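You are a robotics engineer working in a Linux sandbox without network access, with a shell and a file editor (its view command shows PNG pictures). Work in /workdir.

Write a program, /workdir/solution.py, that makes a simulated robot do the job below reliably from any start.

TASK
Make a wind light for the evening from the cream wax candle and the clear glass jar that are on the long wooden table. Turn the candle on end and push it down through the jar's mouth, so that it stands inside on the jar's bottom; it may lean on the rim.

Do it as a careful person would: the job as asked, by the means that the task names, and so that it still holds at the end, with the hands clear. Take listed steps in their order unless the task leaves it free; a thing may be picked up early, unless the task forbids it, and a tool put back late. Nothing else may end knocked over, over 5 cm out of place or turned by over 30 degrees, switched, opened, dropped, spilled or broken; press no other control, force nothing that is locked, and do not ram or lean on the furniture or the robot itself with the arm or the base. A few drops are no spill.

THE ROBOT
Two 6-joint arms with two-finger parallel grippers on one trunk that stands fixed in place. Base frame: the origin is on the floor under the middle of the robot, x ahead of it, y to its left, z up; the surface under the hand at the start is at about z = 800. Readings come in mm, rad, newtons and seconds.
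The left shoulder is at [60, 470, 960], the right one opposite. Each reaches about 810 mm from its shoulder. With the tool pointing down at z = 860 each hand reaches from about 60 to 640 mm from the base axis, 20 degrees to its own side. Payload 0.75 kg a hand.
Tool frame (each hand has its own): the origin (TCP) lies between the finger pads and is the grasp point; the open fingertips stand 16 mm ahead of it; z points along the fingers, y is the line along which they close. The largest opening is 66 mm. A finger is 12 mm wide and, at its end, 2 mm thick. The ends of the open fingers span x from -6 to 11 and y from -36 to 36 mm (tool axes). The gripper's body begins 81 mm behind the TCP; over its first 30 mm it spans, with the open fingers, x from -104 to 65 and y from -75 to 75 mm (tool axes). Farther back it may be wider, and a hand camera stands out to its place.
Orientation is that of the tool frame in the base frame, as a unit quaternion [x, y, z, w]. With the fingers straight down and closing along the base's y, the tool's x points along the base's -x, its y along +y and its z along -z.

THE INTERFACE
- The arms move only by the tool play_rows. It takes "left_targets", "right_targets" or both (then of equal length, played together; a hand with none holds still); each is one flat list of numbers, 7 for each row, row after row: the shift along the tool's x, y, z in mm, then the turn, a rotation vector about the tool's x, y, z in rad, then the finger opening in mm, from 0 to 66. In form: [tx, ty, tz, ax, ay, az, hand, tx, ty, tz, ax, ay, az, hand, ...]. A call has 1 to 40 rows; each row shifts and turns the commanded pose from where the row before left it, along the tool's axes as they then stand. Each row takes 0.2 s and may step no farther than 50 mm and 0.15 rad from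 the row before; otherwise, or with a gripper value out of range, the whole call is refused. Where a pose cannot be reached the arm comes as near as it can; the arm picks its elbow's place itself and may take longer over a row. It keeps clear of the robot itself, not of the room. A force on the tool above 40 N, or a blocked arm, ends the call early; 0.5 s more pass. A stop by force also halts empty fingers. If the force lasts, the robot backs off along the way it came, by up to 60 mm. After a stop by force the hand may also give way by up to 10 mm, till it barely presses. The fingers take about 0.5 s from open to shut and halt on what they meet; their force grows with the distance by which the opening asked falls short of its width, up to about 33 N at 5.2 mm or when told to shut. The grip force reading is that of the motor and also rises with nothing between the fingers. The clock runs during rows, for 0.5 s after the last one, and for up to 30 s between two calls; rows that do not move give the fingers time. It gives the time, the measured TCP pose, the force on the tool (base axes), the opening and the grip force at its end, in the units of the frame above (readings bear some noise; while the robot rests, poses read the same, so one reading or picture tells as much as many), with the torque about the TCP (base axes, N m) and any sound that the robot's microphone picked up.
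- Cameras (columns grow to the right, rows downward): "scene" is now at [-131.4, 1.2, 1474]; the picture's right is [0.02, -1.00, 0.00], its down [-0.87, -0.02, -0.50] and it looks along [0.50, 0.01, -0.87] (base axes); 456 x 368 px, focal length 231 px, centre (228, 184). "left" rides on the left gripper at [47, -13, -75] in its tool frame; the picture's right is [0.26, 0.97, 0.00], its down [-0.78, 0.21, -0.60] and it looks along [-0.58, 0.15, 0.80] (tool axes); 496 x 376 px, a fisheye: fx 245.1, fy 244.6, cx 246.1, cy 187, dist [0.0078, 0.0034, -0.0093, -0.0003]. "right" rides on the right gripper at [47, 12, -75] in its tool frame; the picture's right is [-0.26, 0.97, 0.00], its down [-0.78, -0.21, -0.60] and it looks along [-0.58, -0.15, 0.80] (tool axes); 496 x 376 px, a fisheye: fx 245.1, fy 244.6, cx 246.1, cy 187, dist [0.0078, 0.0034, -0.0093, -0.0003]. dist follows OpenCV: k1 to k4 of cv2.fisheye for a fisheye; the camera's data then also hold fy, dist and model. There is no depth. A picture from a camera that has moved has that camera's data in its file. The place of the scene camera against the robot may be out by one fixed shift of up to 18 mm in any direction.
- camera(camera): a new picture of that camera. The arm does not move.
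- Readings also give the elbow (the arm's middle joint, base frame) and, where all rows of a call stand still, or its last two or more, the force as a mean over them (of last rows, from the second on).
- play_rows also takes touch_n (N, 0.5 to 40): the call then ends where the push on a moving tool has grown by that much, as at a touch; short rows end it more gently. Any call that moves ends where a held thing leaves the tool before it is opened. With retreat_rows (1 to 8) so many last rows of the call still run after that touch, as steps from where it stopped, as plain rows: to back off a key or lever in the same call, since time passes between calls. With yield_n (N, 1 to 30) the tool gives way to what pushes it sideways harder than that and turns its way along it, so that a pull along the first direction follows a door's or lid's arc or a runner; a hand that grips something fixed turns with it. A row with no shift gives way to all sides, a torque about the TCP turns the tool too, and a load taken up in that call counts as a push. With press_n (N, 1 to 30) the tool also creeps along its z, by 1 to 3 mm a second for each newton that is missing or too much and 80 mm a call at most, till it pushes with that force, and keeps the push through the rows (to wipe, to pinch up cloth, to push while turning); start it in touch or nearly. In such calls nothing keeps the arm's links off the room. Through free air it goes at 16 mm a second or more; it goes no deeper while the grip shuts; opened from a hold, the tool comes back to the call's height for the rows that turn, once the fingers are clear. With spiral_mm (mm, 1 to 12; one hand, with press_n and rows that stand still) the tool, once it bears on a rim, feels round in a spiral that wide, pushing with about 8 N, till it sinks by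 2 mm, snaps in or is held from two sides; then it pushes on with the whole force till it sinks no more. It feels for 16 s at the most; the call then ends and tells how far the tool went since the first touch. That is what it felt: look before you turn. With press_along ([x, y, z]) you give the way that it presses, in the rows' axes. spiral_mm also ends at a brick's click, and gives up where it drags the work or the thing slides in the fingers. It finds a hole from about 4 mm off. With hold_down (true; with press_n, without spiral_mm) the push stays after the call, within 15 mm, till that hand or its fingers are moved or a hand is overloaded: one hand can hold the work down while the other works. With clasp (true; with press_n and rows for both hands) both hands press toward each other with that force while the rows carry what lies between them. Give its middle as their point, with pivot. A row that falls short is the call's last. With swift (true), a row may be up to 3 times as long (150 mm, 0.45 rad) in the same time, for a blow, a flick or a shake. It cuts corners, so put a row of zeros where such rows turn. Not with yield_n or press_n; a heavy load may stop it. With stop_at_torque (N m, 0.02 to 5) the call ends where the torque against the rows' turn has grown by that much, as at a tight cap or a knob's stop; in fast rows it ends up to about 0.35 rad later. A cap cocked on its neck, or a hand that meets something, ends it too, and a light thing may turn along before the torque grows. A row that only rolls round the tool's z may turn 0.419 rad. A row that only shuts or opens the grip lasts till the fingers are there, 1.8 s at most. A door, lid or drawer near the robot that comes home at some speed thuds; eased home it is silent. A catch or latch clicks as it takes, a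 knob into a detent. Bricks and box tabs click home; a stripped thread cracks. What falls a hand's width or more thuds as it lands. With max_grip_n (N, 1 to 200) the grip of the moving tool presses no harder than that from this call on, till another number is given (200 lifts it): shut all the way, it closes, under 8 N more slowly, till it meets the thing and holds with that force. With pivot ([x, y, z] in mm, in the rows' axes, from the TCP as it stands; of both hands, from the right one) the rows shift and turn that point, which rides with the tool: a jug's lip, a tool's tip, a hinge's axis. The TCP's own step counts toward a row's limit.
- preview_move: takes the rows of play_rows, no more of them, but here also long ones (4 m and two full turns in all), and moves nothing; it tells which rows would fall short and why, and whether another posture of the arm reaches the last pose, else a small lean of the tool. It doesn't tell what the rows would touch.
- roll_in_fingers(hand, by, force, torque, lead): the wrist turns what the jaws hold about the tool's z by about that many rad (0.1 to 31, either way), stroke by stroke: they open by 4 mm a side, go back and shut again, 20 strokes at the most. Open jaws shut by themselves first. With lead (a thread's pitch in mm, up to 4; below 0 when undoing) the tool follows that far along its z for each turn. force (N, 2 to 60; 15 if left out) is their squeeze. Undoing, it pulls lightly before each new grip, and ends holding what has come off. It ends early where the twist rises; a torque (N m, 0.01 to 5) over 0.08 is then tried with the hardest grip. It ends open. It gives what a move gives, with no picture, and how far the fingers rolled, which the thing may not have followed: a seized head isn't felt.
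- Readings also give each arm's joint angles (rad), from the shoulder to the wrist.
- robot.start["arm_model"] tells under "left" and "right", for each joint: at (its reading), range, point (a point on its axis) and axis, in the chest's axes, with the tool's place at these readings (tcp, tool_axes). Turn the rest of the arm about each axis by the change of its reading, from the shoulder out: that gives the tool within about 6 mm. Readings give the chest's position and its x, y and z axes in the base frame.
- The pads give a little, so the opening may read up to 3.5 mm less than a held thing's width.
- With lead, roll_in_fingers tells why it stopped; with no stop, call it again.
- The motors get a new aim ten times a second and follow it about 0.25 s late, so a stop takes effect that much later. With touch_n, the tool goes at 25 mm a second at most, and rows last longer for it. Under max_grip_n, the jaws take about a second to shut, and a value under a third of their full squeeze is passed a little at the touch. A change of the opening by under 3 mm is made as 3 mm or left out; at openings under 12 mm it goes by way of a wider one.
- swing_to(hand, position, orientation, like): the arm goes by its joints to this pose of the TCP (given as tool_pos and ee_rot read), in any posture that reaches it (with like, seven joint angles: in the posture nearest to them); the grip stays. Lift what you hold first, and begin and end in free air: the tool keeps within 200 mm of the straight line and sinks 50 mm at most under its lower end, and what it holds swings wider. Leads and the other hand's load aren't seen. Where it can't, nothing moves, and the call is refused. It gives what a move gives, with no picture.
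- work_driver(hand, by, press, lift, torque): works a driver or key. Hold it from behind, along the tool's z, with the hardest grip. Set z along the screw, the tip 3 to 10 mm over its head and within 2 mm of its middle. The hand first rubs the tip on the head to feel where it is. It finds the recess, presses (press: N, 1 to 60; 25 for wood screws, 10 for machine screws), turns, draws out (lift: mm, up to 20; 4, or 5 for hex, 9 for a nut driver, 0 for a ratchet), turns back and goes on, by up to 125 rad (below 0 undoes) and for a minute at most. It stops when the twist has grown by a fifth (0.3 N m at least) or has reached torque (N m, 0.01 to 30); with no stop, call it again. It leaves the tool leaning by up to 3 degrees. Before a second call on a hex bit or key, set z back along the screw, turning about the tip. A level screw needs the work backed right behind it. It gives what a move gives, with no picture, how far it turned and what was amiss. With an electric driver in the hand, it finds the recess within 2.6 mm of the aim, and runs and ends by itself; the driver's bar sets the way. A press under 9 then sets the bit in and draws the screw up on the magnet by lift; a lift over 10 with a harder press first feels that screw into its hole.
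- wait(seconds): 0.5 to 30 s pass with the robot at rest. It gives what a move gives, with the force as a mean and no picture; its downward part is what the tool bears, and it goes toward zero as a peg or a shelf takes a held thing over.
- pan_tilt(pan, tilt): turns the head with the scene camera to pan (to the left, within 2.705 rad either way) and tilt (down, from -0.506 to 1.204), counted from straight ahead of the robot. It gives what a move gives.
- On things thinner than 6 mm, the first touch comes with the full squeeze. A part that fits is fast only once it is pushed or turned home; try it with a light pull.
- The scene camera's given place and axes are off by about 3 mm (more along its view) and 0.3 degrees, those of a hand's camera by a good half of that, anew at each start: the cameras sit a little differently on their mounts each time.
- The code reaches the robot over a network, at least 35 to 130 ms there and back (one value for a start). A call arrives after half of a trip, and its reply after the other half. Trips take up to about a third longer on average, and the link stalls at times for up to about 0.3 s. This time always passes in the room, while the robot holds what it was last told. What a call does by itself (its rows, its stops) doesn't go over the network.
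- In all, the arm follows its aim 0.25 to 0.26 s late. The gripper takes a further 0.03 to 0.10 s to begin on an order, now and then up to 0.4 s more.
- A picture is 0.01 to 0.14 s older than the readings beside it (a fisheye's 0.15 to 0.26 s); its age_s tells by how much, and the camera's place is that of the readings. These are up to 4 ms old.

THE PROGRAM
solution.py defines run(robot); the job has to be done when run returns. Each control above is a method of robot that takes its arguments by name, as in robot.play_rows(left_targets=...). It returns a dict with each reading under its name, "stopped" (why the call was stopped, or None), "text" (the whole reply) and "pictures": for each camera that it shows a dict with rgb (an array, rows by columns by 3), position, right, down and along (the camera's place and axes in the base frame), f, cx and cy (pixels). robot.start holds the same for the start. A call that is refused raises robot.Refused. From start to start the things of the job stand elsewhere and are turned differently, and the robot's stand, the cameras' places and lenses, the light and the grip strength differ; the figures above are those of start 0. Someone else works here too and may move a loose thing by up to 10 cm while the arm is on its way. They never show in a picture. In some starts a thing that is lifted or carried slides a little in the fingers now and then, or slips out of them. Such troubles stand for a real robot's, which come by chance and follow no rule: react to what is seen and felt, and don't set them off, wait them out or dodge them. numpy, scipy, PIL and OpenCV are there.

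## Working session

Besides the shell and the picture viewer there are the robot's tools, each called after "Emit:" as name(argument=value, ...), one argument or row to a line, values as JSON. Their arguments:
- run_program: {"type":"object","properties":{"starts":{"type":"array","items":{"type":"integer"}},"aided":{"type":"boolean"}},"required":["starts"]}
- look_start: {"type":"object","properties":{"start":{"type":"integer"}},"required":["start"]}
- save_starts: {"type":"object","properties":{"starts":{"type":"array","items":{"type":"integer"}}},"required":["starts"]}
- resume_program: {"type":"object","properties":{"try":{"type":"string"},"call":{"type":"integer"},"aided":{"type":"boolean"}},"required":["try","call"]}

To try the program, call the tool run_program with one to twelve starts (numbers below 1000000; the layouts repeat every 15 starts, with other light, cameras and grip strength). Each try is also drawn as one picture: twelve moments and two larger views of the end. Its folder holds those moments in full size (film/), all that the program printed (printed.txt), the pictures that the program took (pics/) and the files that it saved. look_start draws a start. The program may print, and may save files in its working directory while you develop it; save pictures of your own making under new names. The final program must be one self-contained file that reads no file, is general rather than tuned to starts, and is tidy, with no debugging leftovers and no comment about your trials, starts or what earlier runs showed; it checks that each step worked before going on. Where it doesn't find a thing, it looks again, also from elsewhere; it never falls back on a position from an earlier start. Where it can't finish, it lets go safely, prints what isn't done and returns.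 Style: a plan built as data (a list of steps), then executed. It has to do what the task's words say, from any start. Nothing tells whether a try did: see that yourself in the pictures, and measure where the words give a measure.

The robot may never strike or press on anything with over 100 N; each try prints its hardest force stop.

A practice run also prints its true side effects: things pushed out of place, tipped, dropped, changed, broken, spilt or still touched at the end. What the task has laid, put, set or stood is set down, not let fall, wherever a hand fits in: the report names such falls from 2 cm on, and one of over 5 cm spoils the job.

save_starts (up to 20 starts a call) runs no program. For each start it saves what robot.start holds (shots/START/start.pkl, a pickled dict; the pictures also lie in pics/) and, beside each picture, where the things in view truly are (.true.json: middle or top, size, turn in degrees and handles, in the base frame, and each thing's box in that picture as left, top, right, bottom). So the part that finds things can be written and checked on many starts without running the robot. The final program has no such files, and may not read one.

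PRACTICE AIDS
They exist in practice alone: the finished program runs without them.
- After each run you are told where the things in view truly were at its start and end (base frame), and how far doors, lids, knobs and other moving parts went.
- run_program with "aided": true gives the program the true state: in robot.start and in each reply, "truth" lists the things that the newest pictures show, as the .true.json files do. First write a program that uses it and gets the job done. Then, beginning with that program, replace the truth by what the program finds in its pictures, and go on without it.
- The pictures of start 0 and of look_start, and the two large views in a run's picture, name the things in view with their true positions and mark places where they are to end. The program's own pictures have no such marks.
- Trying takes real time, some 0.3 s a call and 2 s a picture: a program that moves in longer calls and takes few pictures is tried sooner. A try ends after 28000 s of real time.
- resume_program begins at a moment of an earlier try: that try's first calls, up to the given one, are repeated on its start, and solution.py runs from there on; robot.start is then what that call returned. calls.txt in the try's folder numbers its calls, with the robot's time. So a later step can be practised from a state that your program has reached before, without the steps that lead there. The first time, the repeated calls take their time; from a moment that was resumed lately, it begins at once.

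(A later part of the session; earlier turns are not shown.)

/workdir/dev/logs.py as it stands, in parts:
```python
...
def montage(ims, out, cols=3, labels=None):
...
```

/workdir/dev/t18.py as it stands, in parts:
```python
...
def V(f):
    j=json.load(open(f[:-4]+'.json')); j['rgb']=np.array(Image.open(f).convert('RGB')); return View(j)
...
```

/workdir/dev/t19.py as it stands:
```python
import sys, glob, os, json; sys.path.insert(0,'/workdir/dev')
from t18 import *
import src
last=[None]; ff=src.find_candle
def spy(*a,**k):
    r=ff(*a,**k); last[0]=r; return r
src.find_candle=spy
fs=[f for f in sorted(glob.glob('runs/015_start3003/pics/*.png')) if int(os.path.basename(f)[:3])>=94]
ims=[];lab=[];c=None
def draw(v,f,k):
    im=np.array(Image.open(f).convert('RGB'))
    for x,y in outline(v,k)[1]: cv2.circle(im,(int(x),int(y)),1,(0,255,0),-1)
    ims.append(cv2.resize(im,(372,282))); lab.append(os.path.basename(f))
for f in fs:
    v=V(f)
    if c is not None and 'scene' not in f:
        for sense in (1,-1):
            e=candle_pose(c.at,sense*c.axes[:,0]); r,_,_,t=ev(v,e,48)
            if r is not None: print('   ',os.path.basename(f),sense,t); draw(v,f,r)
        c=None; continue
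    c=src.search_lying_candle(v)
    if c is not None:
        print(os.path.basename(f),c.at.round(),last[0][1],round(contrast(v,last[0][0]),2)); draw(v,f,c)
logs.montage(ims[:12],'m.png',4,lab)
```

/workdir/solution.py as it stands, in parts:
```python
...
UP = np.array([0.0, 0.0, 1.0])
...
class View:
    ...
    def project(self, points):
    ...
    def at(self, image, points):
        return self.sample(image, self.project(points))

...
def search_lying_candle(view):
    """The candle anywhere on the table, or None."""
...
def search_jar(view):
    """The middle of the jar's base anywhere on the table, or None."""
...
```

Emit:
run_program(
  starts=[9012,9013,9014,450000,450001,450003,450004,450005,450007,450008,450011,450014],
)

```text
start 9012: the program ran to its end; ended at 94 s after 74 calls; force stops 0; side effects: none; picture: runs/018_start9012/film.png
truly, at the start (base frame, mm): wax candle middle [326.0, -200.0, 809.0], turned 133.0 degrees; jar top [303.0, 28.0, 806.0], turned -49.0 degrees; preserving jar middle [303.0, 28.0, 858.0], turned -49.0 degrees; quilted pot pad middle [690.0, -165.0, 807.0]
truly, at the end (base frame, mm): wax candle middle [308.0, 31.0, 896.0], turned 6.0 degrees; jar top [303.0, 28.0, 806.0], turned -49.0 degrees
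The candle stands in the jar.

start 9013: the program ran to its end; ended at 243 s after 202 calls; force stops 0; side effects: none; picture: runs/018_start9013/film.png
truly, at the start (base frame, mm): wax candle middle [418.0, -183.0, 809.0], turned -89.0 degrees; jar top [434.0, 200.0, 806.0], turned -155.0 degrees; preserving jar middle [434.0, 200.0, 858.0], turned -155.0 degrees; quilted pot pad middle [690.0, -115.0, 807.0]
truly, at the end (base frame, mm): wax candle middle [445.0, 200.0, 896.0], turned 158.0 degrees; jar top [434.0, 200.0, 806.0], turned -155.0 degrees; preserving jar middle [434.0, 200.0, 858.0], turned -155.0 degrees
Setback: the candle has gone from under the hand.
Setback: the candle slipped out of the fingers.
Setback: the candle slipped out of the fingers.
The candle stands in the jar.

start 9014: the program ran to its end; ended at 98 s after 82 calls; force stops 0; side effects: none; picture: runs/018_start9014/film.png
truly, at the start (base frame, mm): wax candle middle [356.0, -213.0, 809.0], turned -106.0 degrees; jar top [472.0, 144.0, 806.0], turned -155.0 degrees; preserving jar middle [472.0, 144.0, 858.0], turned -155.0 degrees; quilted pot pad middle [690.0, -165.0, 807.0]
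truly, at the end (base frame, mm): wax candle middle [477.0, 148.0, 896.0], turned -132.0 degrees; jar top [472.0, 144.0, 806.0], turned -155.0 degrees; preserving jar middle [472.0, 144.0, 858.0], turned -155.0 degrees
The candle stands in the jar.

start 450000: the program ran to its end; ended at 102 s after 83 calls; force stops 0; side effects: none; picture: runs/018_start450000/film.png
truly, at the start (base frame, mm): wax candle middle [295.0, -161.0, 809.0], turned 92.0 degrees; jar top [414.0, 71.0, 806.0], turned 177.0 degrees; preserving jar middle [414.0, 71.0, 858.0], turned 177.0 degrees; quilted pot pad middle [690.0, -215.0, 807.0]
truly, at the end (base frame, mm): wax candle middle [416.0, 72.0, 896.0], turned -68.0 degrees; jar top [414.0, 71.0, 806.0], turned 177.0 degrees; preserving jar middle [414.0, 71.0, 858.0], turned 177.0 degrees
The candle stands in the jar.

start 450001: the program ran to its end; ended at 184 s after 142 calls; force stops 0; side effects: none; picture: runs/018_start450001/film.png
truly, at the start (base frame, mm): wax candle middle [440.0, 45.0, 809.0], turned 79.0 degrees; jar top [561.0, 269.0, 806.0], turned -159.0 degrees; preserving jar middle [561.0, 269.0, 858.0], turned -159.0 degrees; quilted pot pad middle [690.0, -165.0, 807.0]
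truly, at the end (base frame, mm): wax candle middle [555.0, 265.0, 896.0], turned 94.0 degrees; jar top [561.0, 269.0, 806.0], turned -159.0 degrees; preserving jar middle [561.0, 269.0, 858.0], turned -159.0 degrees
Setback: the candle has gone from under the hand.
Setback: the candle is not where it was seen.
Setback: the candle is not where it was seen.
The candle stands in the jar.

start 450003: the program ran to its end; ended at 76 s after 72 calls; force stops 0; side effects: none; picture: runs/018_start450003/film.png
truly, at the start (base frame, mm): wax candle middle [404.0, -271.0, 809.0], turned 26.0 degrees; jar top [424.0, -132.0, 806.0], turned 97.0 degrees; preserving jar middle [424.0, -132.0, 858.0], turned 97.0 degrees
truly, at the end (base frame, mm): wax candle middle [428.0, -134.0, 896.0], turned 119.0 degrees; jar top [424.0, -132.0, 806.0], turned 97.0 degrees; preserving jar middle [424.0, -132.0, 858.0], turned 97.0 degrees
The candle stands in the jar.

start 450004: the program ran to its end; ended at 233 s after 201 calls; force stops 0; side effects: none; picture: runs/018_start450004/film.png
truly, at the start (base frame, mm): wax candle middle [497.0, -232.0, 809.0], turned 63.0 degrees; jar top [424.0, 26.0, 806.0], turned -58.0 degrees; preserving jar middle [424.0, 26.0, 858.0], turned -58.0 degrees
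truly, at the end (base frame, mm): wax candle middle [434.0, 30.0, 896.0], turned -163.0 degrees; jar top [424.0, 26.0, 806.0], turned -58.0 degrees
Setback: the candle has gone from under the hand.
Setback: the candle slipped out of the fingers.
Setback: the candle slipped out of the fingers.
Setback: the candle slipped out of the fingers.
Setback: the candle slipped out of the fingers.
The candle stands in the jar.

start 450005: the program ran to its end; ended at 80 s after 70 calls; force stops 0; side effects: none; picture: runs/018_start450005/film.png
truly, at the start (base frame, mm): wax candle middle [415.0, -250.0, 809.0], turned -164.0 degrees; jar top [346.0, -25.0, 806.0], turned -97.0 degrees; preserving jar middle [346.0, -25.0, 858.0], turned -97.0 degrees
truly, at the end (base frame, mm): wax candle middle [350.0, -22.0, 896.0], turned -95.0 degrees; jar top [346.0, -25.0, 806.0], turned -97.0 degrees
The candle stands in the jar.

start 450007: the program ran to its end; ended at 210 s after 185 calls; force stops 0; side effects: none; picture: runs/018_start450007/film.png
truly, at the start (base frame, mm): wax candle middle [402.0, -138.0, 809.0], turned -113.0 degrees; jar top [483.0, 297.0, 806.0], turned -92.0 degrees; preserving jar middle [483.0, 297.0, 858.0], turned -92.0 degrees; quilted pot pad middle [690.0, -165.0, 807.0]
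truly, at the end (base frame, mm): wax candle middle [482.0, 296.0, 896.0], turned 83.0 degrees; jar top [483.0, 297.0, 806.0], turned -92.0 degrees; preserving jar middle [483.0, 297.0, 858.0], turned -92.0 degrees
Setback: the candle slipped out of the fingers.
Setback: the candle slipped out of the fingers.
The candle stands in the jar.

start 450008: the program ran to its end; ended at 87 s after 79 calls; force stops 0; side effects: none; picture: runs/018_start450008/film.png
truly, at the start (base frame, mm): wax candle middle [294.0, -21.0, 809.0], turned 59.0 degrees; jar top [264.0, 203.0, 806.0], turned -100.0 degrees; preserving jar middle [264.0, 203.0, 858.0], turned -100.0 degrees; quilted pot pad middle [690.0, -165.0, 807.0]
truly, at the end (base frame, mm): wax candle middle [270.0, 205.0, 896.0], turned -20.0 degrees; jar top [264.0, 203.0, 806.0], turned -100.0 degrees; preserving jar middle [264.0, 203.0, 858.0], turned -100.0 degrees
The candle stands in the jar.

start 450011: the program ran to its end; ended at 85 s after 74 calls; force stops 0; side effects: none; picture: runs/018_start450011/film.png
truly, at the start (base frame, mm): wax candle middle [429.0, -307.0, 809.0], turned -97.0 degrees; jar top [317.0, -59.0, 806.0], turned -125.0 degrees; preserving jar middle [317.0, -59.0, 858.0], turned -125.0 degrees
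truly, at the end (base frame, mm): wax candle middle [317.0, -63.0, 896.0], turned -96.0 degrees; jar top [317.0, -59.0, 806.0], turned -125.0 degrees; preserving jar middle [317.0, -59.0, 858.0], turned -125.0 degrees
The candle stands in the jar.

start 450014: the program ran to its end; ended at 82 s after 70 calls; force stops 0; side effects: none; picture: runs/018_start450014/film.png
truly, at the start (base frame, mm): wax candle middle [356.0, -213.0, 809.0], turned -106.0 degrees; jar top [472.0, 144.0, 806.0], turned -155.0 degrees; preserving jar middle [472.0, 144.0, 858.0], turned -155.0 degrees
truly, at the end (base frame, mm): wax candle middle [473.0, 145.0, 896.0], turned 64.0 degrees; jar top [472.0, 144.0, 806.0], turned -155.0 degrees; preserving jar middle [472.0, 144.0, 858.0], turned -155.0 degrees
The candle stands in the jar.
```

```bash
cd /workdir; python dev/t19.py 2>&1 | tail -4 | cut -c1-160; cmp solution.py runs/018_start450014/solution.py && echo final-is-tested; cat runs/01[78]_*/printed.txt | sort | uniq -c; python - <<'E'
import sys, glob, os, json; sys.path.insert(0,'/workdir/dev')
from t18 import *
fs=sorted(glob.glob('runs/018_start450001/pics/*.png'))[3:14]
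ims=[];lab=[]
for f in fs:
    ims.append(Image.open(f).resize((248,188))); lab.append(os.path.basename(f))
    if 'scene' in f:
        c=search_lying_candle(V(f)); print(lab[-1],c and c.at.round())
ims.append(Image.new('RGB',(248,188))); lab.append('')
for d in sorted(glob.glob('runs/01[78]_*')):
    f=sorted(glob.glob(d+'/pics/*scene.png'))[-1]; j=search_jar(V(f)); x,y=V(f).project(j+UP*80)
    ims.append(Image.open(f).crop((int(x-50),int(y-38),int(x+50),int(y+38))).resize((248,188),Image.BICUBIC)); lab.append('end '+d[14:])
logs.montage(ims,'m.png',6,lab)
E
```

```text
  File "/workdir/dev/logs.py", line 13, in montage
    W, H = max(i.width for i in ims), max(i.height for i in ims)
           ~~~^^^^^^^^^^^^^^^^^^^^^^
ValueError: max() iterable argument is empty
final-is-tested
      5 Setback: the candle has gone from under the hand.
      2 Setback: the candle is not where it was seen.
     10 Setback: the candle slipped out of the fingers.
     24 The candle stands in the jar.
005_scene.png [440.  37. 809.]
020_scene.png [367.  58. 809.]
028_scene.png [367.  58. 809.]
036_scene.png [367.  58. 809.]
```

View /workdir/pics/m.png

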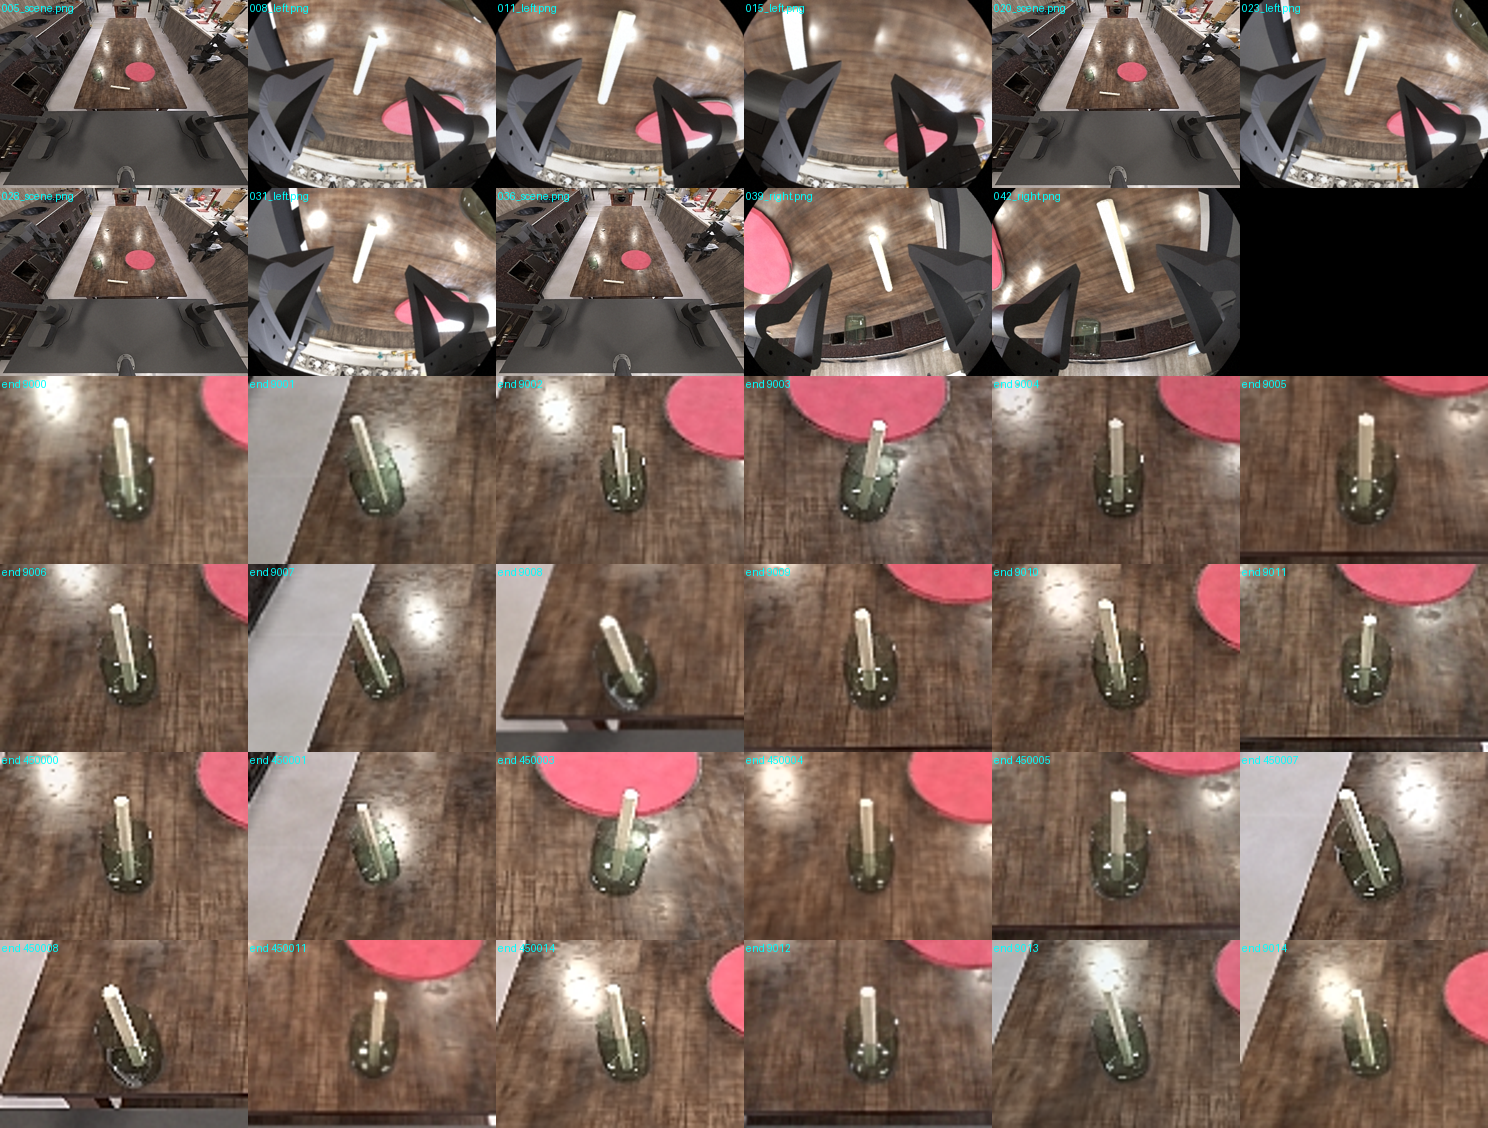

